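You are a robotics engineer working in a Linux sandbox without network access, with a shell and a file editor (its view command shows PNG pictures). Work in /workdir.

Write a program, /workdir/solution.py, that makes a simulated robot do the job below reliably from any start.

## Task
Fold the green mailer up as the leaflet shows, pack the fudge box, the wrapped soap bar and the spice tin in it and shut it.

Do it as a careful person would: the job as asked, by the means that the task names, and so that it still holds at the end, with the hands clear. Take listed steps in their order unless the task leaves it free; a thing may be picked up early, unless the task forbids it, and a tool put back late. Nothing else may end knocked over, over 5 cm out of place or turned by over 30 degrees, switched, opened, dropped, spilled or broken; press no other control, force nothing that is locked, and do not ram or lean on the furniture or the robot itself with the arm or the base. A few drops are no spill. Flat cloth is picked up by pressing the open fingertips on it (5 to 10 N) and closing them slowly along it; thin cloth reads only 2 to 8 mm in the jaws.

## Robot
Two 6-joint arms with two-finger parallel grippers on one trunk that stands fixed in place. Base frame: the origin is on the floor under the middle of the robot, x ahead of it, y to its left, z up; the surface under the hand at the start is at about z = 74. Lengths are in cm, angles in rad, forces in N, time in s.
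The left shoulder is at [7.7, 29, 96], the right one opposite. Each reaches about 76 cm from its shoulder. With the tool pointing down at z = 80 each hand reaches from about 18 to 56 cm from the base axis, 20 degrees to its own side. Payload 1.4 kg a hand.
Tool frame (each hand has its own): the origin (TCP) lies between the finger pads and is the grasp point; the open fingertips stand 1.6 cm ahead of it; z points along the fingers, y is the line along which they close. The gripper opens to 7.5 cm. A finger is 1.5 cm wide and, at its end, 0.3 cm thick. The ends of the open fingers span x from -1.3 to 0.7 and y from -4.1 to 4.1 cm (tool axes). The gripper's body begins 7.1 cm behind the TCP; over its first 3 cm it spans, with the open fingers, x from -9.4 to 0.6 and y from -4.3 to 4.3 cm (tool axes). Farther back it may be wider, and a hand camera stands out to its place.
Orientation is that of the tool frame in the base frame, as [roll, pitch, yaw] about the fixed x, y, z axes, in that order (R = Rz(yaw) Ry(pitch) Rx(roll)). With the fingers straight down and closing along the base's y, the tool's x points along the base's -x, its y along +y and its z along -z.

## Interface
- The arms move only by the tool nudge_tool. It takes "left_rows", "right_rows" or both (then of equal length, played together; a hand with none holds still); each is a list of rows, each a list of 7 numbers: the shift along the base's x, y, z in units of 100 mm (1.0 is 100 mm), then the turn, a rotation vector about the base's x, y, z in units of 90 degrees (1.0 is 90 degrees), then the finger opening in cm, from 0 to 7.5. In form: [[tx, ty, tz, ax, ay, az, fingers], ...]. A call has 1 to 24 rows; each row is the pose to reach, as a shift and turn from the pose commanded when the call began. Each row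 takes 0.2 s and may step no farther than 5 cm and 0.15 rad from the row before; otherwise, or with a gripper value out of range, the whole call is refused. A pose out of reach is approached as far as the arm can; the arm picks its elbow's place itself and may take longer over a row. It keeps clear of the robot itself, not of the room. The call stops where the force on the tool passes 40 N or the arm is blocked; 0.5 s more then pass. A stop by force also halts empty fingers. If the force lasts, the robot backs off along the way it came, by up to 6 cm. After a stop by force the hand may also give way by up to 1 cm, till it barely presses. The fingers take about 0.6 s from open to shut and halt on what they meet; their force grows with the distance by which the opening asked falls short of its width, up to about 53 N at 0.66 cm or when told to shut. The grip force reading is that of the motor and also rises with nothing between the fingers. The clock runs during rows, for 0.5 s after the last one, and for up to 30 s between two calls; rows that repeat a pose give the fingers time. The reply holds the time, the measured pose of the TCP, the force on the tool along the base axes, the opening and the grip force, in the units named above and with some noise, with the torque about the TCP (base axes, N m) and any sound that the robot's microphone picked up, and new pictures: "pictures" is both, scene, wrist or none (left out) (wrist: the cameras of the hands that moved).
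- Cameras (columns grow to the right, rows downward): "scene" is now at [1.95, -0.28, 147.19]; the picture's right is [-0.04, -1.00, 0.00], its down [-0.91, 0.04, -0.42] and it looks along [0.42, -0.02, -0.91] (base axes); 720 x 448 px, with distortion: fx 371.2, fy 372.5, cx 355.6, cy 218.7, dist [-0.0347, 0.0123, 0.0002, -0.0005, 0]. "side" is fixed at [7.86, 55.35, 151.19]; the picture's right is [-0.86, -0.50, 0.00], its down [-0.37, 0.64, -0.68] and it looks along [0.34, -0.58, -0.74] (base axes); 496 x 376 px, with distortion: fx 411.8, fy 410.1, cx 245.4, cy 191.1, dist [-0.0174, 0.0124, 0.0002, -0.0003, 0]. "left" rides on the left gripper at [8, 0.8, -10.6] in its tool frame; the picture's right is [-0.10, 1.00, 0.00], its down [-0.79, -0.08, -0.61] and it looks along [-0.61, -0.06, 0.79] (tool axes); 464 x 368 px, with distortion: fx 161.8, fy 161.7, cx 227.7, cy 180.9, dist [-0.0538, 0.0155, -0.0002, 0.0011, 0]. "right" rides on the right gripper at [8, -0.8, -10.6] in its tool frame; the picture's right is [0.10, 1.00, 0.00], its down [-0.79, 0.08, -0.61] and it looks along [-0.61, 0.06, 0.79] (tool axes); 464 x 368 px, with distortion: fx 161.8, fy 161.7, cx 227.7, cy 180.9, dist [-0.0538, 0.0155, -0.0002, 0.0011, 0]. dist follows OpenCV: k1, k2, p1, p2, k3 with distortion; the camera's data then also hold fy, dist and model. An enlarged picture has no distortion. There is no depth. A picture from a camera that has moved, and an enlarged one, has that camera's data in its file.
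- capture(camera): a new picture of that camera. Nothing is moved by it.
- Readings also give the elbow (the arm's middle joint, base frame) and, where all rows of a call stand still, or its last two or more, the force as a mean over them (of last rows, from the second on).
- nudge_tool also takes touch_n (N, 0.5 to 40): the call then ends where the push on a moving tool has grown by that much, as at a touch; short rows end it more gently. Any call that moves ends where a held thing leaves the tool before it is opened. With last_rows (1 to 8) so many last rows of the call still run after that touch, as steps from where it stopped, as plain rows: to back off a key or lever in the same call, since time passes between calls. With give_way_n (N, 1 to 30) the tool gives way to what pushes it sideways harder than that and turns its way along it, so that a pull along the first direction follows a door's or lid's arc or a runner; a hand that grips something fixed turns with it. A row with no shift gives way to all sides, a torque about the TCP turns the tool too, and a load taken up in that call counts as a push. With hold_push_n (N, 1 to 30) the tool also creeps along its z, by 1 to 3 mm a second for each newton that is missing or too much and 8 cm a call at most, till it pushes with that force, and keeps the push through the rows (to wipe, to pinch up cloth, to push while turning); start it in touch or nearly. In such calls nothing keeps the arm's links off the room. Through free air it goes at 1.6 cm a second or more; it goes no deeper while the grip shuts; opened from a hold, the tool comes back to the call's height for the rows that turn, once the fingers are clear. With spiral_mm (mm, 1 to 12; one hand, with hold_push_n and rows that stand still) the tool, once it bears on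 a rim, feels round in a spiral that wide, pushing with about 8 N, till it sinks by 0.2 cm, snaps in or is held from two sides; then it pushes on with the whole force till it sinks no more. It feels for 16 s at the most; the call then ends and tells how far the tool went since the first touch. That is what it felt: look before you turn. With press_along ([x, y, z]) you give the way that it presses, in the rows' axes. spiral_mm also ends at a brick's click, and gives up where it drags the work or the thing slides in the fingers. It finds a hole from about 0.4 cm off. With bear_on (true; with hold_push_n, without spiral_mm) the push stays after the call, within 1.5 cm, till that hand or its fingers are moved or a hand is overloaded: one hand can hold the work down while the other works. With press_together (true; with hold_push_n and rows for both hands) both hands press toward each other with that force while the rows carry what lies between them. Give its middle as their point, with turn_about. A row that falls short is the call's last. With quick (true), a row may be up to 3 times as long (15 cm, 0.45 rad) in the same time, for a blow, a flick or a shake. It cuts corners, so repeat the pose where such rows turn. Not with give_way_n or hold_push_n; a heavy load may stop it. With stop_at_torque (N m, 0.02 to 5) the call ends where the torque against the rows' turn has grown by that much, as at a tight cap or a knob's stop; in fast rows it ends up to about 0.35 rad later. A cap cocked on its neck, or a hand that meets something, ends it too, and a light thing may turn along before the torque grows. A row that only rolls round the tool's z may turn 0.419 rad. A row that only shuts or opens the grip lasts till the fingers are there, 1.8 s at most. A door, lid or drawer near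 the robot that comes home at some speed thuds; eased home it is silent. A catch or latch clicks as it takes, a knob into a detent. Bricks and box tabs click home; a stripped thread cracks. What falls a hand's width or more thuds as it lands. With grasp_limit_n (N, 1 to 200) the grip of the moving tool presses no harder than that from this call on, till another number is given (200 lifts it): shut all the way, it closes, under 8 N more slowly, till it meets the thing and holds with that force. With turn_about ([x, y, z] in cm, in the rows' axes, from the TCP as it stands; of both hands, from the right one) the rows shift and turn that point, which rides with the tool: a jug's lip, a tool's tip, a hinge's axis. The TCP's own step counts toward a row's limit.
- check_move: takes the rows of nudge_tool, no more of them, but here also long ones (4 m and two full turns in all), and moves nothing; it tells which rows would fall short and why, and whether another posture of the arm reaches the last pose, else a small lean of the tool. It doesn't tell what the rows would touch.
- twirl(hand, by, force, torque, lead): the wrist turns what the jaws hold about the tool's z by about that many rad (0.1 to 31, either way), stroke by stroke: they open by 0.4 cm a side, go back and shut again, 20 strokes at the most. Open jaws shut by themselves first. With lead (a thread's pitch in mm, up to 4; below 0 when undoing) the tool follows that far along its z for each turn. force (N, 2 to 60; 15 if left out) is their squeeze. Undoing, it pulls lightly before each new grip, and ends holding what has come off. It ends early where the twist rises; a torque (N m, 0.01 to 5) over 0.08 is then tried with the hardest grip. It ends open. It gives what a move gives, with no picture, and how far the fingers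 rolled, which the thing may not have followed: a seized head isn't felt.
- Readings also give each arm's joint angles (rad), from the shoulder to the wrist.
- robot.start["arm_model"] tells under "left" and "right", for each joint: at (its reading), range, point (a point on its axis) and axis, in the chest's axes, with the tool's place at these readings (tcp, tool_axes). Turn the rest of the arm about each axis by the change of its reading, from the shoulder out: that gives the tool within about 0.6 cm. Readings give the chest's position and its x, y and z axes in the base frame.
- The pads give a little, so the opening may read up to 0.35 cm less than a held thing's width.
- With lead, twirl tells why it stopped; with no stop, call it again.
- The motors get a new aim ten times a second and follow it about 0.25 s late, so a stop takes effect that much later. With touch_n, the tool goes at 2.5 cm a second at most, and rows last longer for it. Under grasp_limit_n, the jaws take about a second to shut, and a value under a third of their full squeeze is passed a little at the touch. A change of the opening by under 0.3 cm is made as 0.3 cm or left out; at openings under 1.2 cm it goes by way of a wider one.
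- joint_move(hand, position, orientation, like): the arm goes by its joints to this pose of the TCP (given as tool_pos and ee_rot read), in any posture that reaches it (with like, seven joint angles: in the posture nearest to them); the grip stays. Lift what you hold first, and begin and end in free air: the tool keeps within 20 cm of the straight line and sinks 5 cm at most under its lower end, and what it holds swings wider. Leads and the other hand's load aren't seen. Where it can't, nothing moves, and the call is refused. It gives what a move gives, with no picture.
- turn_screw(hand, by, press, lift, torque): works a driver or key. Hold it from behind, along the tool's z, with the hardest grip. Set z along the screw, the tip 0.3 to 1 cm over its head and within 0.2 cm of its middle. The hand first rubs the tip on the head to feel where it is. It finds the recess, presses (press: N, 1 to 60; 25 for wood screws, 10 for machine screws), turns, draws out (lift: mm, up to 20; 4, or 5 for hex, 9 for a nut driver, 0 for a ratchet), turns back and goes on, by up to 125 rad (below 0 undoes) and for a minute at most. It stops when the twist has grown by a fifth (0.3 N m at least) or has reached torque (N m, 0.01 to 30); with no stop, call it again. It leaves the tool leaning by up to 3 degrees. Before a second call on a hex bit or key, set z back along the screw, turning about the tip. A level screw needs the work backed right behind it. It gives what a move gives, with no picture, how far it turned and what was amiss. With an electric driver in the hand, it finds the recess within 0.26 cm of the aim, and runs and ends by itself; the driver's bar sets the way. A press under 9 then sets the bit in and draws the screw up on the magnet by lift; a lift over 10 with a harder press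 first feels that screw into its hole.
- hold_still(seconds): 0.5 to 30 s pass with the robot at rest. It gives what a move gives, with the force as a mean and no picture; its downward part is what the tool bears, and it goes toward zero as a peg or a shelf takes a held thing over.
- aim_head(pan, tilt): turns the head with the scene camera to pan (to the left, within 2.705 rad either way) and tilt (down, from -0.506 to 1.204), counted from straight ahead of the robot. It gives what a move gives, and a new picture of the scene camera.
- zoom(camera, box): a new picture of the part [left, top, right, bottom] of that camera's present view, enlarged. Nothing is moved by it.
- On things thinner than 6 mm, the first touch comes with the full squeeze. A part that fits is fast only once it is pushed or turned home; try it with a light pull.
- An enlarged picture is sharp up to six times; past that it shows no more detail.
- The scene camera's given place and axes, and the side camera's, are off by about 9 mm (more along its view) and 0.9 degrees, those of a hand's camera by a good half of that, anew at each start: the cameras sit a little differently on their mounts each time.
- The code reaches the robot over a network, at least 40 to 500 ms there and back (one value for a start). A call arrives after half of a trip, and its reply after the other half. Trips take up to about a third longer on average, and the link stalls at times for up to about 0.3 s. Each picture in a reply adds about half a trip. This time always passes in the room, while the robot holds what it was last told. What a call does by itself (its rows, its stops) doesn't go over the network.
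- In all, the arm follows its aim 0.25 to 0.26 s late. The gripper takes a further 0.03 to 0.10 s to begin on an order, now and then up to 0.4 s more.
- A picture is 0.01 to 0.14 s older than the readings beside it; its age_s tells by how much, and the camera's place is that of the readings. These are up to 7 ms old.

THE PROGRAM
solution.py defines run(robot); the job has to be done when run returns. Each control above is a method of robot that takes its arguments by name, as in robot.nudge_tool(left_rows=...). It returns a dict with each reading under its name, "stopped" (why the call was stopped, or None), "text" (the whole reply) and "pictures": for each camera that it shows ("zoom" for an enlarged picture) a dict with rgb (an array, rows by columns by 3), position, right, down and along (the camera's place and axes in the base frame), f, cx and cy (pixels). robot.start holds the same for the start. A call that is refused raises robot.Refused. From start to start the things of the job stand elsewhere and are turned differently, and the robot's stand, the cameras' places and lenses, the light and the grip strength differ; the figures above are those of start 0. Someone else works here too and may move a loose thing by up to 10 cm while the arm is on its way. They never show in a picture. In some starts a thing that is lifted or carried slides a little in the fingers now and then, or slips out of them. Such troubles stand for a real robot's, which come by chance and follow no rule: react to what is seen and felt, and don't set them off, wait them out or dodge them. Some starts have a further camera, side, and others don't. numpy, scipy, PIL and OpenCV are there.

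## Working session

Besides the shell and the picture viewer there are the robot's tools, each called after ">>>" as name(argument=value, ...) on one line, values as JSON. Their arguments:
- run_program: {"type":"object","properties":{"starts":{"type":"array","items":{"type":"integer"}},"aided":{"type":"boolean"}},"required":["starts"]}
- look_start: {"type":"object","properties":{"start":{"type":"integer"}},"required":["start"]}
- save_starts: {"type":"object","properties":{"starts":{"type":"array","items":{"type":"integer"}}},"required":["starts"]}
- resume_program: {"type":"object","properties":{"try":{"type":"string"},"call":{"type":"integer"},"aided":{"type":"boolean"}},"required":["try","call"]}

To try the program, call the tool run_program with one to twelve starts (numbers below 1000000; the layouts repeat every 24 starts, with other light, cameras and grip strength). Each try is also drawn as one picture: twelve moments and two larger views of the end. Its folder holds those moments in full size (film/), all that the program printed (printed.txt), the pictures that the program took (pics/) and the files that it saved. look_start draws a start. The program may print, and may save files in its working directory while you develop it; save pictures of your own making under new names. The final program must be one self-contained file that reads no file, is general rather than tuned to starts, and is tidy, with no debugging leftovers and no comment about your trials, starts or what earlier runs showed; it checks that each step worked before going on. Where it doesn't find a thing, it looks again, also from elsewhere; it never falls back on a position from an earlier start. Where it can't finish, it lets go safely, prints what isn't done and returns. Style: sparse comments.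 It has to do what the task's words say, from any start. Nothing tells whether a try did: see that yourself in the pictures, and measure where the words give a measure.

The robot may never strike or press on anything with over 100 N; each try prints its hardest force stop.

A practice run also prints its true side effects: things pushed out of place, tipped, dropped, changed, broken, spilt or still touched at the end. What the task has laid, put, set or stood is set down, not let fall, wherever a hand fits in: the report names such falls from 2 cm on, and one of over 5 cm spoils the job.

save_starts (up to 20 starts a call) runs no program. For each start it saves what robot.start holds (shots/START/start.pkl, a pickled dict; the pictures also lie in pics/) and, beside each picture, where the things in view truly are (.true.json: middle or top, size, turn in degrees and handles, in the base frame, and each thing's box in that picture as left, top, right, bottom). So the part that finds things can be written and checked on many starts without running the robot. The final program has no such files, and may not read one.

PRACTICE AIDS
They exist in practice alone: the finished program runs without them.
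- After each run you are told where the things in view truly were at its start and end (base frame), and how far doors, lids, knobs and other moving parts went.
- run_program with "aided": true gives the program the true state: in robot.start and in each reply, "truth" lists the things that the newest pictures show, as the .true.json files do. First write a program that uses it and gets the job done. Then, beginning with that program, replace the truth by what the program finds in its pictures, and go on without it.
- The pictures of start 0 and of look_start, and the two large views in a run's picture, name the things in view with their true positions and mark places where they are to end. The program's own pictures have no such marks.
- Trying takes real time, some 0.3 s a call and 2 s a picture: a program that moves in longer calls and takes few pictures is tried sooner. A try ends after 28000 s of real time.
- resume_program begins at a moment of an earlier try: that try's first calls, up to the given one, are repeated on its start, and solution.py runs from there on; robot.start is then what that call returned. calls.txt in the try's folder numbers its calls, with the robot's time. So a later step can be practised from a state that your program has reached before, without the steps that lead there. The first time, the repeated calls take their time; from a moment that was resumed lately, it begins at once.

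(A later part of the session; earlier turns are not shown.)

```bash
cd /workdir && cat src/c_watch.py src/d_eyes.py src/e_poses.py
```

```text
# ---------------------------------------------------------------- following the folds

LEAST, MOST = np.array([{"base": (0, 30), "front": (-5, 125), "back": (-5, 125), "lid": (-30, 95), "flap": (-20, 140),
                         "outer": (-5, 94), "top": (-5, 95), "inner": (-10, 150), "ear": (-85, 130),
                         "wing": (-40, 130)}[name.split()[-1]] for name in NAMES]).T
LINKED = [{"base": 1, "back": 1}, {"base": 1, "back": 1, "front": -1}, {"back": 1, "lid": -1}, {"lid": 1, "flap": -1},
          *({h + " outer": 1, h + " inner": -1} for h in HANDS)]


class Watch:
    """Fits the mailer's place and folds to a picture, by its green area and by the edges of its panels."""
    WAYS = 16

    def __init__(self, view, expected, changed):
        self.view, self.usual = view, expected.state
        self.doubt = np.r_[1.5, 1.5, 6, [25 if name in changed else 4 for name in NAMES]]
        self.fixed = [h + " top" for h in HANDS]
        for h in expected.latched:
            if h + " outer" not in changed:
                self.fixed += [f"{h} {part}" for part in SIDE_PARTS] + ["base", "front", "back"]
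        self.doubt[[3 + NAMES.index(name) for name in self.fixed]] = 0.2 if len(self.fixed) > 2 else 3
        logs, shown = np.log(view.image + 5), view.hidden == 0
        green = np.clip(logs[..., 1] - logs[..., 0], -0.1, 0.5)
        small = cv2.resize(np.clip((green - 0.1) * 6, -1, 1) * shown, None, fx=0.5, fy=0.5, interpolation=cv2.INTER_AREA)
        self.green = np.dstack([np.maximum(small, 0), np.minimum(small, 0)])
        self.scale = view.focus[0] / norm(expected.origin - view.pose[0])
        slopes = [[cv2.Sobel(image, cv2.CV_32F, *order) / 8 for order in ((1, 0), (0, 1))] for image in (green, logs[..., 1])]
        self.marks = np.zeros((2, self.WAYS, *shown.shape), np.float32)
        for k in range(self.WAYS):
            c, s = map(float, cos_sin(360 * k / self.WAYS))
            fall, step = (-(dx * c + dy * s) for dx, dy in slopes)
            fall, step = (np.maximum(across - 0.6 * np.abs(dy * c - dx * s), 0) for across, (dx, dy) in zip((fall, np.abs(step)), slopes))
            for kind, strength in enumerate((fall / 0.06 + step / 0.2, fall / 0.06 + step / 0.06)):
                self.marks[kind, k] = (strength ** 2 / (1 + strength ** 2) - 0.2) * shown
        self.marks[..., [0, -1], :] = self.marks[..., [0, -1]] = 0
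        self.spread = np.array([[cv2.dilate(mark, np.ones((3, 3))) for mark in kind] for kind in self.marks])

    def outline(self, states):
        """The edges' samples in the picture: their pixels, outward ways, and lengths so far as they are in sight."""
        T = placements(states).astype(np.float32)
        R, origin = T[..., :3, :3], T[..., None, :3, 3]
        eye = (self.view.pose[0].astype(np.float32) - origin) @ R
        facing = np.sign(eye[:, EDGE_PANEL, 0, 2:])
        points = carried(T[:, EDGE_PANEL], EDGE_POINT + facing * Z * CARD / 2).astype(np.float32)
        at = self.view.pixels(points)
        way = self.view.pixels(points + (R[:, EDGE_PANEL] @ EDGE_ALONG[..., None])[..., 0]) - at
        length = norm(way, axis=-1) + 1e-6
        local = (points[:, None] - origin) @ R
        share = local[..., 2] / (local[..., 2] - eye[..., 2] + 1e-4)
        crossed = panel_at(local[..., :2] + share[..., None] * (eye[..., :2] - local[..., :2]))
        seen = ~((share > 0.004) & (crossed == np.arange(len(NAMES))[:, None])).any(1)
        folded = np.clip(np.abs(states[:, 3 + EDGE_CREASE]) / 30 - 0.2, 0, 1)
        weight = seen * length / self.scale * np.where(EDGE_KIND == "crease", 0.4 * folded, 1)
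        return at, way[..., ::-1] * (-1, 1) * facing / length[..., None], weight

    def marks_at(self, marks, pixels, out):
        ways = np.round(np.arctan2(out[..., 1], out[..., 0]) * self.WAYS / (2 * np.pi)).astype(int) % self.WAYS
        return marks[((EDGE_KIND == "crease") * 1, ways, *self.view.cells(pixels))]

    def scores(self, states):
        at, out, weight = self.outline(states)
        T = placements(states)
        corners = [carried(T[:, i, None], np.c_[outline, np.zeros(len(outline))]) for i, outline in enumerate(OUTLINES)]
        polygons = [np.round(self.view.pixels(c) * 4 - 2).astype(np.int32) for c in corners]
        areas = []
        for rings in zip(*polygons):
            cover = np.zeros(self.green.shape, np.float32)
            for name, ring in zip(NAMES, rings):
                cv2.fillPoly(cover, [ring], (1, name not in ("base", "back")), shift=3)
            areas.append(np.vdot(cover, self.green) * 4 / self.scale ** 2)
        sunk = np.maximum(TABLE - 0.3 - np.concatenate(corners, 1)[..., 2].min(1), 0)
        return ((self.marks_at(self.spread, at, out) * weight).sum(1) + 0.7 * np.array(areas) - 5 * sunk ** 2
                - 1.2 * np.log1p(((states - self.usual) / self.doubt) ** 2).sum(1))

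    def scanned(self, state, folds):
        way = np.r_[0, 0, 0, [folds.get(name, 0) for name in NAMES]]
        step = 1.5 if {"base", "back", "lid"} & set(folds) else 3
        states = state + way * step * np.arange(-80, 81)[:, None]
        states = states[((states[:, 3:] >= LEAST) & (states[:, 3:] <= MOST)).all(1)]
        return states[np.argmax(self.scores(states))]

    def refined(self, state, reaches):
        for reach in reaches:
            at, out, weight = self.outline(state + np.r_[np.zeros((1, len(state))), np.diag(self.doubt) / 100])
            steps = np.arange(-reach, reach + 0.1, 0.5)[:, None]
            marks = self.marks_at(self.marks, at[0] + steps[..., None] * out[0], out[0])
            likely = np.exp(7 * marks - 2 * (steps / reach) ** 2)
            near = np.abs(steps - steps[likely.argmax(0), 0]) < 2.1
            offsets = (steps * likely * near).sum(0) / (likely * near).sum(0)
            weight = weight[0] * np.maximum(marks.max(0), 0)
            slopes, off = ((at[1:] - at[0]) * out[0]).sum(-1) * 100, (state - self.usual) / self.doubt
            change = np.zeros(len(state))
            for width in (reach, reach / 2, reach / 3):
                trust, pull = weight / (1 + ((offsets - change @ slopes) / width) ** 2), 6 / (1 + (off + change) ** 2)
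                change = np.linalg.solve(slopes * trust @ slopes.T + np.diag(pull + reach), slopes * trust @ offsets - pull * off)
            state = state + change * self.doubt
            state[3:] = np.clip(state[3:], LEAST, MOST)
        return state

    def fitted(self, state):
        state = np.r_[state[:3], np.clip(state[3:], LEAST, MOST)]
        moves = [folds for folds in [{name: 1} for name in NAMES] + LINKED if not set(folds) & set(self.fixed)]
        for folds in moves:
            if any(self.doubt[3 + NAMES.index(name)] > 10 for name in folds):
                state = self.scanned(state, folds)
        state = self.refined(state, (14, 10, 7, 5, 4))
        for folds in moves:
            state = self.scanned(state, folds)
        return self.refined(state, (7, 5, 4, 3, 3))

    def support(self, state):
        """How much of the cut edges that should be in sight is there."""
        at, out, weight = self.outline(state[None])
        weight = weight * self.view.shows(at) * (EDGE_KIND != "crease")
        return (weight * (self.marks_at(self.spread, at, out) > 0.3)).sum() / (weight.sum() + 5)


def follow(view, guesses, changed):
    """The mailer that fits the picture best, sought from these guesses, and the support that it has."""
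    watch, starts = Watch(view, guesses[0], changed), []
    for guess in guesses + [locate(view, guess, range(-12, 13, 4))[1] for guess in guesses]:
        if all(np.abs((guess.state - other) / np.r_[1, 1, 3, [8] * len(NAMES)]).max() > 1 for other in starts):
            starts.append(guess.state)
    found = np.array([watch.fitted(state) for state in starts])
    best = Mailer(found[np.argmax(watch.scores(found))])
    for h in best.latched:
        best = best.folded({f"{h} {part}": 89.5 for part in SIDE_PARTS} | {"base": 0, "front": 88.5, "back": 88.5})
    return best, watch.support(best.state)


# ---------------------------------------------------------------- the cameras

def camera_pose(picture):
    axes = np.stack([picture["right"], picture["down"], picture["along"]], 1)
    return np.array(picture["position"], float), Rotation.from_matrix(axes).as_matrix()


def change_between(pose, other):
    return np.r_[(other[0] - pose[0]) @ pose[1], rotvec(pose[1].T @ other[1])]


class Eyes:
    """The cameras. The flat blank serves as a gauge for how they and the arms truly sit."""
    HEAD_DOUBT, HAND_DOUBT = np.repeat([1, 0.016], 3), np.repeat([1, 0.1], 3)

    def __init__(self, body):
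        self.body, self.robot, self.fix = body, body.robot, np.zeros(6)
        self.told = {h: change_between(body.arm[h].reading, camera_pose(self.robot.start["pictures"][h])) for h in HANDS}
        self.mount = dict(self.told)

    def balls(self):
        """What the robot hides with its arms and its chest."""
        chest = np.linspace((7.8, -33, 100), (7.8, 33, 100), 23), np.full(23, 4.8)
        centres, radii = map(np.concatenate, zip(chest, *(arm.kin.spheres(arm.q, arm.width) for arm in self.body.arm.values())))
        return centres, radii * 1.15 + 0.4

    def survey(self, pan=0.0, tilt=1.12):
        picture = self.robot.aim_head(pan=pan, tilt=tilt)["pictures"]["scene"]
        self.head = camera_pose(picture)
        self.wide = View(picture, nudged(self.head, self.fix), self.balls())
        return self.wide

    def close_up(self, points, margin=3):
        pixels = self.wide.pixels(np.concatenate([points + margin * (X + Y), points - margin * (X + Y)]))
        box = np.r_[np.clip(pixels.min(0), 0, self.wide.size - 60), np.clip(pixels.max(0), 60, self.wide.size)]
        picture = self.robot.zoom(camera="scene", box=[int(v) for v in box])["pictures"]["zoom"]
        return View(picture, nudged(camera_pose(picture), self.fix), self.balls())

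    def wrist(self, h):
        picture, arm = self.robot.capture(camera=h)["pictures"][h], self.body.arm[h]
        p, R = camera_pose(picture)
        tool = R @ turned(self.told[h][3:]).T
        arm.q = arm.nominal.solve(p - tool @ self.told[h][:3], tool, arm.q)[0]
        return View(picture, nudged(arm.kin.pose(arm.q), self.mount[h]), self.balls())

    def gauge_head(self, blank):
        view = self.close_up(blank.surface(), 4)
        found = view.resect(blank, view.pose, (25, 15, 8, 4, 3, 3), self.HEAD_DOUBT * 2)
        if found is None:
            raise Stuck("the mailer doesn't look like a flat blank")
        (p, R), turn = found[0], -np.degrees(rotvec(found[0][1] @ self.head[1].T)[2])
        self.fix = change_between(self.head, (blank.origin + rot(Z, turn) @ (p - blank.origin), rot(Z, turn) @ R))
        return blank.at(blank.x, blank.y, blank.turn + turn)

    def sight(self, h, blank):
        view = self.wrist(h)
        found = view.resect(blank, view.pose, (25, 25, 15, 15, 8, 4, 3, 3), self.HAND_DOUBT)
        return [(self.body.arm[h].q, *found)] if found else []

    def gauge_arm(self, h, sights):
        """The joints' offsets, the shift and tilt of the arm's foot, and the camera's seat that explain the sights."""
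        doubt, usual = np.repeat([0.04, 2, 0.007, 0.5, 0.008], [6, 3, 2, 3, 3]), np.eye(17)[10] * -0.017

        def model(c):
            seat = change_between((TCP, np.eye(3)), nudged(nudged((TCP, np.eye(3)), self.told[h]), c[11:]))
            return self.body.arm[h].nominal.corrected(c[:6], c[6:9], c[9:11]), seat

        def misses(c):
            kin, seat = model(c)
            seen = [weight @ change_between(pose, nudged(kin.pose(q), seat)) for q, pose, weight in sights]
            return np.concatenate(seen + [(c - usual) / doubt])

        return model(least_squares(misses, usual, loss="soft_l1", f_scale=2, x_scale=doubt).x)

    def gauge_arms(self, blank, sights):
        """Fits both arms, then shifts everything so that the readings are right on the whole."""
        errors = []
        for h, arm in self.body.arm.items():
            arm.kin, self.mount[h] = self.gauge_arm(h, sights[h])
            errors += [arm.kin.pose(q)[0] - arm.nominal.pose(q)[0] for q, _, _ in sights[h]]
        shift = -np.mean(errors, 0) * (X + Y)
        for arm in self.body.arm.values():
            arm.kin = arm.kin.corrected(0, shift, (0, 0))
        self.fix[:3] += shift @ self.head[1]
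        return blank.at(blank.x + shift[0], blank.y + shift[1], blank.turn)

    def mailer(self, guesses, changed):
        """Looks where the mailer should be, and then over the whole table."""
        for attempt in range(3):
            found, support = follow(self.close_up(np.concatenate([m.surface() for m in guesses]), 5), guesses, changed)
            if support > 0.6 - 0.07 * attempt:
                return found
            wide = self.survey()
            guesses = [locate(wide, m, range(-90, 91, 5))[1] for m in guesses[:2] + [found]]
            changed = NAMES if attempt else changed
        raise Stuck("the mailer isn't seen standing on its base")

    def goods(self, kind, count, allowed, floor=0.0):
        """Goods among the allowed places of the table's grid, each measured anew in an enlarged picture."""
        rough = find_goods(self.wide, kind, count, allowed, floor)
        near = [allowed & (norm(GRID - good.centre[:2], axis=-1) < 1.5) for good in rough]
        return [new for good, where in zip(rough, near)
                for new in find_goods(self.close_up(good.centre[None], 10), kind, 1, where, floor)]


# ---------------------------------------------------------------- where the fingers go
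# Each is a goal for hand h at mailer m, written for the right hand in the mailer's axes.

FRONT, OUTWARD = -Y, X
LID_HINGE, LID_LENGTH = vec(0, 5.65, 6.25), 11.05


def lean(tilt, bearing=0):
    """The fingers' way for a hand that leans by tilt: at bearing 0 outward, at 90 toward the robot."""
    (c, s), (out, front) = cos_sin(tilt), cos_sin(bearing)
    return -vec(s * out, -s * front, c)


def slant(out, front):
    return -vec(np.tan(rad(out)), -np.tan(rad(front)), 1)


def tilted(out, front):
    R = rot(Y, out) @ rot(X, front)
    return -R[:, 2], -R[:, 1]


def finger(grip, which):
    return vec(0, which * grip / 2, 1.6)


def panel_axes(flat, inner, fold):
    """The way along a panel and its inner normal, once it is folded from these."""
    c, s = cos_sin(fold)
    return flat * c + inner * s, inner * c - flat * s


def at_side_edge(m, h, fold, u, z, push, lift):
    along, normal = panel_axes(OUTWARD, Z, fold)
    aslant = rot(Z, 9)
    return m.goal(h, vec(u - 6.4, 0, z) + 6.4 * along, aslant @ slant(min(15, 85 - fold), -9), aslant @ FRONT, 7.5,
                  normal * lift - along * push, finger(7.5, -1))


def round_inner_wall(m, h, depth, grip, slope, front):
    along = panel_axes(OUTWARD, Z, slope)[0]
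    return m.goal(h, vec(16.5, 0, CARD) + along * (6 - depth), panel_axes(-along, Y, front)[0], FRONT, grip)


def at_front_wall(m, h, fold, gain, gap=0):
    """The front finger's pad lifts the wall by its edge, and later its tip pushes on the face."""
    along, normal = panel_axes(FRONT, Z, fold)
    front, grip = ramp(fold, [60, 150], [18, 8]), ramp(fold, [50, 100], [7.5, 4])
    below = np.clip(6.3 * np.sin(rad(m["front"])) - 0.15, 0.3, 1.6)
    tip = along * 6.3 + below * slant(0, front) if fold < 72 else along * 4.65 - normal * 0.2
    force = normal * gain * ramp(fold - m["front"], [0, 15, 60, 80], [0, 4.2, 4.5, 5.5]) - along * ramp(fold, [30, 60], [6, 0])
    return m.goal(h, vec(5, -5.65 - gap, 0.15) + tip, slant(ramp(fold, [20, 110], [14, 27]), front), OUTWARD, grip,
                  force, finger(grip, 1))


def under_lid(m, h, fold, gain, r, u, gap=0):
    along, normal = panel_axes(Y, Z, fold)
    tip = vec(u, 5.65, 0.15) + along * r - normal * (ramp(fold, [20, 70, 110], [2.6, 1.2, 0.6]) + gap)
    way = lean(ramp(fold, [20, 70, 120, 160], [58, 55, 40, 25]), ramp(fold, [20, 60, 110, 150], [5, -10, -10, 0]))
    return m.goal(h, np.maximum(tip, (-99, -99, 1.5)), way, FRONT, 0, normal * gain * 27 / r)


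def on_back_wall(m, h, fold, r, press):
    return m.goal(h, vec(3, 5.65, 0.5) + panel_axes(Y, Z, fold)[0] * r, slant(15, -3), FRONT, 0, -press * Z)


def at_ear(m, h, wall, fold, gain, gap=0):
    back = wall == "back"
    give = ramp(fold, [0, 20, 60, 100, 140, 175], [0, 3, 3, 0, -6, -14]) * (gain > 0)
    up, inner = panel_axes(Y if back else FRONT, Z, m[wall] + give)
    along, normal = panel_axes(OUTWARD, inner, fold)
    tip = (vec(9.5, 5.65 if back else -5.65, 0.15) + up * (ramp(fold, [90, 150], [2.2, 1.5]) + 0.4 * back)
           + along * ramp(fold, [0, 40, 100, 150], [3.4, 2.8, 2.8, 3.5]) - normal * (0.6 + gap))
    if back:
        tilt, bearing, roll = (ramp(fold, [20, 45, 60, 80, 100, 140, 160], row) for row in (
            [55, 50, 45, 45, 45, 45, 45], [-6, 25, 48, 65, 72, 76, 76], [8, 10, 5, 15, 35, 52, 55]))
        z = lean(tilt, bearing)
        x = rot(-z, roll) @ frame(z, rot(Z, -bearing) @ FRONT)[:, 0]
    else:
        z = slant(ramp(fold, [-30, 0, 90], [5, 10, 25]), ramp(fold, [0, 90, 170], [10, 12, 5]))
        x = rot(Z, np.clip(fold, 30, 90)) @ -OUTWARD
    return m.goal(h, tip, z, x, 0, normal * gain * ramp(fold, [60, 130, 175], [1.3, 2, 3]))


def round_ear(m, h, wall, fold, grip, press=0, u=9.7):
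    back = wall == "back"
    up, inner = panel_axes(Y if back else FRONT, Z, fold)
    tilt = 40 - 0.7 * (92 - fold) if back else 18 + 0.7 * (92 - fold)
    return m.goal(h, vec(u, 5.65 if back else -5.65, 0.15) + up * 2.6 + inner * 3.7, *tilted(0, tilt), grip, -press * Z, TCP)


def lifting_side(m, h, fold, slope, r, grip, lift=0):
    along, normal = panel_axes(OUTWARD, Z, fold)
    tip = vec(9.8, 0, 0.15) + along * 6.77 + panel_axes(OUTWARD, Z, slope)[0] * r
    return m.goal(h, tip, *tilted(90 - slope, 25), grip, normal * lift)


def rolling_side(m, h, u, z, out, grip, push=0, press=0):
    """The outer finger stands the outer wall up while the inner one rolls the inner wall over."""
    return m.goal(h, vec(u, ramp(out, [28, 55], [3.1, 1.5]), z), *tilted(out, ramp(out, [0, 28, 55], [49, 42, 30])), grip,
                  vec(-push, 0, -press), finger(grip, -1))


def astride_side(m, h, back, grip, press=0):
    return m.goal(h, vec(9.55, 3.1, 2), *tilted(0, 49), grip).backed(back).pushing(-press * Z)


def astride_front(m, h, grip):
    return m.goal(h, vec(3.2, -5.65, 3.8), slant(18, 4), OUTWARD, grip)


def on_ridge(m, h, z, press, inward=0):
    return m.goal(h, vec(9.4 - inward / 20, -4.1, z), *tilted(-inward, 56), 1.5, -press * Z, PALM)


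def round_lid(m, h, fold, u, ahead, grip, r=6.8, pull=0):
    """From the side, with the front fingertip that far ahead of the lid."""
    up, inner = panel_axes(Z, FRONT, fold)
    return m.goal(h, LID_HINGE + OUTWARD * u + up * r + inner * ahead, panel_axes(-up, -OUTWARD, 58)[0], up, grip,
                  (inner - up) * pull, finger(grip, -1))


def round_wing(m, h, fold, tilt, grip, r=4):
    up, inner = panel_axes(Z, FRONT, lid_tilt(m))
    along = panel_axes(OUTWARD, inner, fold)[0]
    return m.goal(h, LID_HINGE + OUTWARD * 8.73 + up * 7.2 + along * r, panel_axes(-up, -along, tilt)[0], along, grip, at=TCP)


def lid_tilt(m):
    return m["back"] + m["lid"] - 90


def on_outside(lid, r, flap=0, s=0):
    """A point on the outside of the lid, or of its flap."""
    along, inner = panel_axes(Z, FRONT, lid + flap)
    return LID_HINGE + OUTWARD * 3 + panel_axes(Z, FRONT, lid)[0] * r + along * s - inner * 0.15


def from_top(tilt, out):
    return panel_axes(-panel_axes(Z, FRONT, tilt)[0], -OUTWARD, out)[0], OUTWARD


def at_flap(m, h, lid, fold, tilt, grip, s, press, at):
    return m.goal(h, on_outside(lid, LID_LENGTH, fold - lid, s), *from_top(tilt, 10), grip, -press * Z, at)


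def over_corner(m, h, lid, flap, s, r, gap, press=0, least_tilt=0):
    """The front finger on the flap and the rear one on the lid."""
    front, inner = on_outside(lid, LID_LENGTH, flap, s), panel_axes(Z, FRONT, lid)[1]
    span = on_outside(lid, r) - front
    tilt = max(least_tilt, np.degrees(np.arctan2(span[2], span[1])))
    grip = min(7.5, span @ inner / (panel_axes(Y, Z, tilt)[0] @ inner) + gap)
    return m.goal(h, front, *from_top(tilt, 16), grip, -press * Z, finger(grip, 1))


def on_lid(m, h, lid, r, press=0, tilt=0, grip=7.5):
    return m.goal(h, on_outside(lid, r), *from_top(tilt, 10), grip, -press * Z, finger(grip, -1))


def parked(h):
    return Goal(vec(27, -40 * SIDE[h], 98), frame(-Z, -X), 0)


def round_good(kind, foot, axes, grip):
    """The hand leans along the first of the good's axes and closes along the second."""
    return Goal(foot + axes @ vec(0.5 if kind == "tin" else 1.3, 0, 2.1), axes @ frame(panel_axes(-Z, -X, 24)[0], X), grip)


SIGHTS = [((12, 0, 10), lean(0), FRONT), ((22, 0, 7), lean(15), FRONT), ((14, -4, 12), tilted(45, 25)[0], FRONT),
          ((11, 3, 7), tilted(0, 49)[0], FRONT), ((12, -8, 14), slant(10, -10), FRONT), ((20, -8, 16), lean(10), FRONT - X),
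          ((11, 6, 10), lean(55, -10), FRONT), ((10, 3, 13), lean(58), Z), ((13, 2, 13), lean(55), OUTWARD),
          ((13, -3, 15), slant(16, 20), OUTWARD), ((15, -2, 9), tilted(0, 20)[0], OUTWARD), ((15, -4, 7), slant(18, 4), OUTWARD)]
```

```bash
cd /workdir && sed -n 1,345p src/f_job.py
```

```text
# ---------------------------------------------------------------- the job

# Room that the mailer and the fingers need on the table, as half widths and spans of v.
LID_FLAT = [(14.8, -11.8, 22.5), (8.5, 20, 28.3)]
ROOM_FLAT, ROOM_CREASED = LID_FLAT + [(22.9, -5.4, 5.4), (25.3, -2, 4)], LID_FLAT + [(20, -5.4, 5.4)]
ROOM_RAISED = [(20, -5.4, 5.4), (14.8, -13, 13), (8.5, 12, 19)]
ROOM_WALLED, ROOM_BOX = [(23, -6, 6), (15.5, -8, 10)], [(15, -12, 10)]


class Hands:
    """Moves that all steps share."""

    def __init__(self, robot):
        self.body = Body(robot)
        self.eyes = Eyes(self.body)
        self.m, self.edge, self.clutter, self.goods, self.holding = None, None, np.zeros((0, 3)), [], {}

    def things(self):
        return np.concatenate([self.clutter] + [good.surface() for good in self.goods])

    def room(self, h):
        other = self.body.arm[OTHER[h]]
        return Room(np.r_[self.things(), self.m.surface()], other.kin.spheres(other.q, other.width))

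    def awkwardness(self, h, goals):
        """For each goal, how far it is out of reach and how near it brings the arm to things."""
        kin, room, costs = self.body.arm[h].kin, self.room(h), []
        for goal in goals:
            q, miss = kin.reach(goal)
            centres, radii = kin.spheres(q, goal.grip)
            costs.append(30 * miss + (np.maximum(2.5 + radii - room.clearance(centres), 0) ** 2).sum() + abs(q[5]))
        return costs

    def go(self, goals, load=0, **options):
        ways = {h: self.room(h).route(self.body.arm[h], goal, load) for h, goal in goals.items()}
        self.body.move(ways, 3.5, **options)

    def one(self, h, goals, speed, rest=0, **options):
        self.body.move({h: goals}, speed, rest, **options)

    def both(self, pose, ways, speed, rest=0):
        """Both hands through the poses with these arguments."""
        self.body.move({h: [pose(h, *args) for args in ways] for h in HANDS}, speed, rest)

    def approach(self, goals, distance):
        self.go({h: goal.backed(distance) for h, goal in goals.items()})
        self.body.move({h: [goal] for h, goal in goals.items()}, 2.5)

    def park(self, *hands):
        away = [h for h in hands if norm(self.body.arm[h].here.p - parked(h).p) > 4]
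        if away:
            self.go({h: parked(h) for h in away})
        for h in hands:
            if self.body.arm[h].adrift:
                self.body.anchor(h)

    def hold(self, h, tip, z, x, press):
        """Holds the mailer down with shut fingers, and sees where it lies then."""
        goal = self.m.goal(h, vec(*tip, CARD), z, x, 0)
        self.approach({h: goal.backed(2)}, 8)
        self.holding[h] = goal.pushing(-press * Z)
        self.one(h, [goal, self.holding[h]], 1, 1)
        self.look({"base": 0})

    def release(self):
        for h in list(self.holding):
            goal = self.holding.pop(h)
            self.one(h, [goal.slack(), goal.backed(10)], 2)

    def let_go(self):
        """After a stop: opens the fingers a little and draws the hands back the way they point, a holding one last."""
        order, self.holding = sorted(HANDS, key=lambda h: h in self.holding), {}
        for h in order:
            arm = self.body.arm[h]
            arm.contact = TIP
            if norm(arm.here.p - parked(h).p) > 4:
                loose = arm.here.opened(min(7.5, arm.width + 2))
                for goal in (loose, loose.backed(8), loose.raised(9), loose.shifted(6 * (Z - Y * SIDE[h]))):
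                    with suppress(Stopped):
                        self.one(h, [goal], 1.5, 2, grasp_limit_n=200)
                        if goal is not loose and arm.point()[2] > TABLE + 7:
                            break

    def withdraw(self):
        for _ in range(3):
            self.let_go()
            with suppress(Stopped):
                return self.park(*HANDS)
        raise Stuck("a hand is caught")

    def look(self, expected=None, before=None):
        """Sees where the mailer lies and how it is folded: as expected, as it was before, or otherwise."""
        m, expected = self.m, expected or {}
        self.m = self.eyes.mailer([m.folded(expected)] + ([before.at(m.x, m.y, m.turn)] if before else []), expected)

    def recentred(self):
        """Sees where the mailer has been dragged to while hands are on it."""
        m = self.m
        found, support = follow(self.eyes.close_up(m.surface(), 5), [m], ())
        if support > 0.55:
            self.m = m.at(found.x, found.y, found.turn)
        return self.m

    def sweep(self, h, pose, start, legs, speed=1.2):
        """Folds a panel leg by leg, pushing harder where the hand lags, while the other hand holds against it."""
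        gain, hold = 1, self.holding[OTHER[h]]
        for leg in ([start], *legs):
            folds = [fold for fold in leg if fold >= start]
            if folds:
                goals = [pose(fold, gain) for fold in folds]
                self.body.move({h: goals, OTHER[h]: [hold.pushing(-0.6 * goal.force * (X + Y)) for goal in goals]}, speed)
                push = pose(folds[-1], 1).force - pose(folds[-1], 0).force
                if norm(push) > 1:
                    gain = np.clip(self.body.arm[h].exerted @ push / (push @ push), 0.8, 1.8)
        self.one(OTHER[h], [hold], 1)

    def crowding(self, places, needs):
        """For each place, by how much other things intrude on the room that is needed there."""
        x, y, turn = places.T[..., None]
        things = np.unique(np.round(self.things()[:, :2]), axis=0)
        (c, s), dx, dy = cos_sin(turn), things[:, 0] - x, things[:, 1] - y
        u, v = np.abs(dx * s - dy * c), dx * c + dy * s
        gaps = [np.maximum(u - half, np.maximum(low - v, v - high)).min(1, initial=9) for half, low, high in needs]
        return np.maximum(1.5 - np.array(gaps), 0).sum(0)

    def best_place(self, needs, nearest, farthest, turns=(0,)):
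        xs = np.arange(nearest + 0.5, farthest + 3.1, 0.5)
        places = np.stack(np.meshgrid(xs, np.arange(-5, 5.1), turns), -1).reshape(-1, 3)
        x, y, turn = places.T
        wanted = np.clip(self.m.x, nearest + 1, max(nearest + 1, farthest - 1))
        costs = 4 * self.crowding(places, needs) + np.maximum(x - farthest, 0) + 0.3 * np.abs(y) + 0.2 * np.abs(turn)
        return self.m.at(*places[np.argmin(costs + 0.05 * np.abs(x - wanted))])

    def bring(self, needs, nearest, farthest, turns=(0,)):
        """Slides the mailer to where it lies square, between these distances and clear of other things."""
        for slack in (0, 0.5, 1, 1.5):
            m, to = self.m, self.best_place(needs, nearest, farthest, turns)
            here, there = self.crowding(np.array([m.state[:3], to.state[:3]]), needs)
            if (nearest - 0.5 - slack / 2 < m.x < max(farthest, to.x) + 1 + slack and here < there + 0.8 + slack
                    and abs(m.y) < max(abs(to.y), 2) + 2 + slack and abs(m.turn) < max(abs(to.turn) + 4, 8) + 3 * slack):
                return
            self.slide_box(to) if self.m.latched else self.slide_blank(to)
            self.m = to
            self.park(*HANDS)
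            self.look()
            if needs is ROOM_FLAT:
                self.find_goods()
        if abs(self.m.turn) > 25 or not nearest - 5 < self.m.x < farthest + 7:
            raise Stuck("the mailer can't be slid within reach")

    def slide_blank(self, to):
        m = self.m
        walled = m["back"] > 30
        if walled:
            middle, across = vec(0, -2.3 if m["back"] > 62 else -0.8, CARD), 7.8 * X
        else:
            middle = vec(0, np.clip(38 - m.x, -2, 9 if m["back"] < 5 else 1), CARD)
            across = rot(Z, -(m.turn + to.turn) / 2) @ X * 8.5
        spots = {h: middle + across * SIDE[h] for h in HANDS}

        def on(h, place, z=0, force=TCP):
            R = (place if walled else to).goal(h, TCP, slant(10, 10), FRONT).R
            return Goal(place.point(spots[h] + z * Z) - R @ TIP, R, 0, force)

        self.approach({h: on(h, m).backed(2) for h in HANDS}, 7)
        self.both(on, [(m,), (m, 0, -5 * Z)], 1.5, 1)
        change = to.state[:3] - m.state[:3]
        count = int(max(norm(change[:2]), abs(change[2]) / 5) / 2.5) + 2
        for share in [*(np.arange(count) + 1) / count, 1, 1]:
            place = m.at(*m.state[:3] + change * vec(min(1, 1.5 * share), min(1, 1.5 * share), share))
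            pull = {h: np.clip(arm.exerted, -6, 6) * (X + Y) for h, arm in self.body.arm.items()}
            self.body.move({h: [on(h, place, 0, pull[h] - 5 * Z)] for h in HANDS}, 1.5)
            if share == 1 and max(norm(arm.shortfall[:2]) for arm in self.body.arm.values()) < 0.7:
                break
        ends = {h: on(h, to).shifted(-arm.shortfall) for h, arm in self.body.arm.items()}
        self.body.move({h: [end.pushing(-5 * Z), end, end.backed(9)] for h, end in ends.items()}, 2)

    def slide_box(self, to):
        m, h = self.m, "left" if self.m.y + to.y > 0 else "right"
        self.approach({h: astride_front(m, h, 4.5)}, 7)
        self.one(h, [astride_front(m, h, grip) for grip in (2, 0)], 1, 3)
        self.one(h, [astride_front(to, h, 0)], 1, 1)
        self.body.settle(h)
        self.body.fingers({h: 3})
        self.one(h, [astride_front(to, h, 3).backed(7)], 2)

    def find_goods(self):
        view = self.eyes.survey()
        free = (GRID[..., 0] > self.edge + 1) & (GRID[..., 0] < 66) & (np.abs(GRID[..., 1]) < 54)
        free &= cv2.dilate(silhouette(view, self.m), np.ones((5, 5))) == 0
        free &= Room(self.clutter).clearance(np.dstack([GRID, np.full(free.shape, TABLE + 5)])) > 1
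        self.goods = [good for kind, count in self.unpacked.items() for good in self.eyes.goods(kind, count, free)]


class Job(Hands):
    def __init__(self, robot):
        super().__init__(robot)
        self.unpacked, self.packed = {"block": 2, "tin": 1}, []

    def achieve(self, what, done, step, *args, expected=None, tries=4):
        """Repeats a step, and looks after each try, till it is seen to be done."""
        for _ in range(tries):
            before = self.m
            if done(before):
                return
            try:
                step(*args)
                self.park(*(h for h in HANDS if h not in self.holding))
                self.release()
                self.park(*HANDS)
            except Stopped as why:
                print(f"{step.__name__} was stopped: {why}")
                self.withdraw()
            self.look(expected, before)
        if not done(self.m):
            raise Stuck(what)

    def run(self):
        self.size_up()
        self.fold_tray()
        for kind, u in (("block", 5.4), ("block", -5.4), ("tin", 0)):
            count = len(self.packed)
            self.achieve("not all goods are packed", lambda m: len(self.packed) > count, self.pack, kind, u, tries=6)
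        self.shut_lid()

    def size_up(self):
        self.body.move({h: [parked(h)] for h in HANDS}, 3.5)
        self.park(*HANDS)
        for pan, tilt in ((0, 1.12), (0, 0.95), (0.3, 1.1), (-0.3, 1.1)):
            view = self.eyes.survey(pan, tilt)
            score, blank = locate(view, Mailer([40, 0, 0]), range(-180, 180, 6))
            if score > 0.5:
                break
        else:
            raise Stuck("the mailer wasn't found")
        blank = self.eyes.gauge_head(locate(view, blank, range(-4, 5))[1])
        place, sights = blank.at(np.clip(blank.x + 3, 36.5, 41), np.clip(blank.y, -4, 4)), {h: [] for h in HANDS}
        for sight in SIGHTS:
            self.both(lambda h: place.goal(h, *sight, 0), [()], 4, 1)
            for h in HANDS:
                sights[h] += self.eyes.sight(h, blank)
        self.m = self.eyes.gauge_arms(blank, sights)
        self.park(*HANDS)
        view = self.eyes.survey()
        self.edge = min(table_edge(view, self.m), self.m.x - 13)
        self.clutter = clutter(view, self.m)
        self.find_goods()
        self.look()

    # ------------------------------------------------------------ the tray

    def fold_tray(self):
        self.achieve("the inner walls aren't raised", lambda m: min(m.roll(h) for h in HANDS) > 22,
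                     self.raise_inner_walls, expected={f"{h} {part}": 20 for h in HANDS for part in ("top", "inner")})
        self.achieve("the long creases aren't started", lambda m: m["front"] > 5 and m["back"] > 9,
                     self.start_creases, expected={"front": 12, "back": 14, "base": 14})
        self.achieve("the back wall isn't raised", lambda m: m["back"] > 36, self.raise_back, expected={"back": 50, "base": 0})
        self.achieve("the front wall isn't up", lambda m: m["front"] > 74, self.fold_front,
                     expected={"front": 84, **{h + " front ear": -35 for h in HANDS}})
        self.achieve("the back wall isn't up", lambda m: m["back"] > 74, self.fold_back, expected={"back": 82})
        for h in ("right", "left"):
            ears = [f"{h} {wall} ear" for wall in ("back", "front")]
            self.achieve(f"the {h} ears aren't in", lambda m: min(m[ear] for ear in ears) > 66,
                         self.fold_ears, h, expected=dict.fromkeys(ears, 82))
        for h in ("left", "right"):
            self.achieve(f"the {h} outer wall isn't up", lambda m: m[h + " outer"] > 28, self.lift_side, h, expected={h + " outer": 43})
        for h in sorted(HANDS, key=lambda h: self.m[h + " wing"] - SIDE[h]):
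            parts = [f"{h} {part}" for part in SIDE_PARTS] + ["front", "back"]
            self.achieve(f"the {h} wing is in the way", lambda m: m[h + " wing"] < 6 or not self.m.latched,
                         self.push_wing_back, h, expected={h + " wing": -4})
            self.achieve(f"the {h} inner wall isn't rolled in", lambda m: h in m.latched,
                         self.roll_side, h, expected=dict.fromkeys(parts, 89))

    def raise_inner_walls(self):
        """Squeezes the blank between its ends and leads the ends upward, so that the inner walls fold."""
        self.bring(ROOM_FLAT, max(30, self.edge + 8), 44, (-10, -5, 0, 5, 10))
        m = self.m
        start = {h: m.roll(h) if m.roll(h) > 9 else 0 for h in HANDS}
        u, z = dict.fromkeys(HANDS, 22.5), {h: -0.7 if start[h] else 0 for h in HANDS}

        def edge(h, fold, gap, push, lift):
            return at_side_edge(m, h, max(fold, start[h]), u[h] + gap, z[h], push, lift * (fold >= start[h]))

        def tips(axis):
            return {h: m.local(arm.point(finger(7.5, -SIDE[h])), h)[axis] for h, arm in self.body.arm.items() if not start[h]}

        self.go({h: edge(h, 0, 1.6, 0, 0).raised(4) for h in HANDS})
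        self.both(edge, [(0, 1.6, 0, 0), (0, 1.6, 0, -6)], 1, 1)
        z.update(tips(2))
        if max(z.values()) > 1:
            raise Stopped("a finger came down on something")
        self.both(edge, [(0, 1.6, 0, -1), (0, 0, 2, -1.5), (0, 0, 6, -2), (0, 0, 11, -4)], 1)
        u.update(tips(0))
        self.both(edge, [(fold, 0, push, min(1.2, fold / 10)) for fold, push in
                         ((8, 11), (18, 11), (30, 10), (42, 9), (55, 8), (70, 7), (85, 6))] + [(85, 0, 0, 0)], 1.5)
        self.both(lambda h, tip, tilt: m.goal(h, tip, lean(tilt), FRONT, 7.5, at=finger(7.5, -1)),
                  [((17.5, 0, 8), 5), ((23, 0, 8), 20)], 1.5)

    def start_creases(self):
        """Holds the blank by its inner walls and bends its front wall and then its back wall against the table."""
        m, edge = self.m, self.edge
        end = self.best_place(ROOM_CREASED, max(31.5, edge + 4.5), max(33.5, edge + 6.5))

        def held(h, x, pitch, lift, slope, front, grip=0, depth=4.2):
            goal = round_inner_wall(end.at(x, end.y).pitched(pitch, lift), h, depth, grip, slope, front)
            return goal.pushing(-Y * SIDE[h] * ramp(pitch, [-40, -10], [6, 0]))

        self.go({h: round_inner_wall(m, h, -2, 7.5, 50, -12) for h in HANDS})
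        self.both(lambda h, *args: round_inner_wall(m, h, *args), [(4.2, 7.5, 58, -12)], 2)
        self.both(lambda h, *args: round_inner_wall(m, h, *args), [(4.2, grip, 58, -12) for grip in (7.5, 4, 0)], 0.7, 2)
        if min(arm.width for arm in self.body.arm.values()) < 0.08:
            raise Stopped("an inner wall isn't in the fingers")
        first, nose, tail = max(31, edge + 13), max(41, edge + 16), max(30, edge + 8)
        self.both(held, [(ramp(pitch, [0, 58], [first, nose]), -pitch, ramp(pitch, [0, 25, 58], [0.3, -1.3, -1]), 50, -12)
                         for pitch in (0, 12, 25, 42, 58)] + [((nose + tail) / 2, -30, 1, 50, -12), (tail, 0, 0, 42, -12)], 1.5)
        self.body.fingers(dict.fromkeys(HANDS, 3), 2)
        front = ramp(tail, [31, 37], [12, 24])
        self.both(held, [(tail, 0, 0, 42, front, 3)], 1.5)
        self.body.fingers(dict.fromkeys(HANDS, 0), 2)
        self.both(held, [(tail - pitch / 25, pitch, ramp(pitch, [0, 25], [0, -0.8]), 65, front) for pitch in (0, 15, 33, 52)]
                  + [(tail, 25, 1, 60, front), (end.x + 0.8, 0, 0.3, 42, front)], 1.5)
        self.m = end
        self.body.fingers(dict.fromkeys(HANDS, 2.5), 2)
        self.both(held, [(end.x, 0, 0, 42, front, 3.5, 2), (end.x, 0, 0, 45, front, 4, -4)], 2)

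    def fold_front(self):
        self.bring(ROOM_RAISED, max(36.5, self.edge + 15), max(39, self.edge + 17.5))
        self.hold("left", (4, 1.7), slant(18, 0), FRONT, 26)
        m, h = self.m, "right"

        def pressing(fold, force):
            return at_front_wall(m, h, fold, 0).pushing(m.R @ vec(0, 0.3, -1) * force)

        near = at_front_wall(m, h, m["front"], 0, 1.8).slack()
        self.go({h: near.raised(7)})
        self.one(h, [near.raised(1.5)], 2.5, 1)
        self.one(h, [near], 0.6)
        self.sweep(h, lambda *args: at_front_wall(m, h, *args), m["front"], ((27, 38), (50, 62), (72, 85), (100, 115), (130, 142)), 1)
        self.one(h, [pressing(142, 10), pressing(148, 19), pressing(154, 25)], 1, 5)
        clear = at_front_wall(m, h, 80, 0, 1.5)
        self.one(h, [pressing(145, 8)] + [at_front_wall(m, h, fold, 0) for fold in (120, 100, 80)] + [clear, clear.raised(8)], 2)
        self.m = m.folded({"front": 82})

    def freer_hand(self):
        return min(HANDS, key=lambda h: self.awkwardness(h, [under_lid(self.m, h, 20, 0, 13, 16.5)])[0] + SIDE[h])
```

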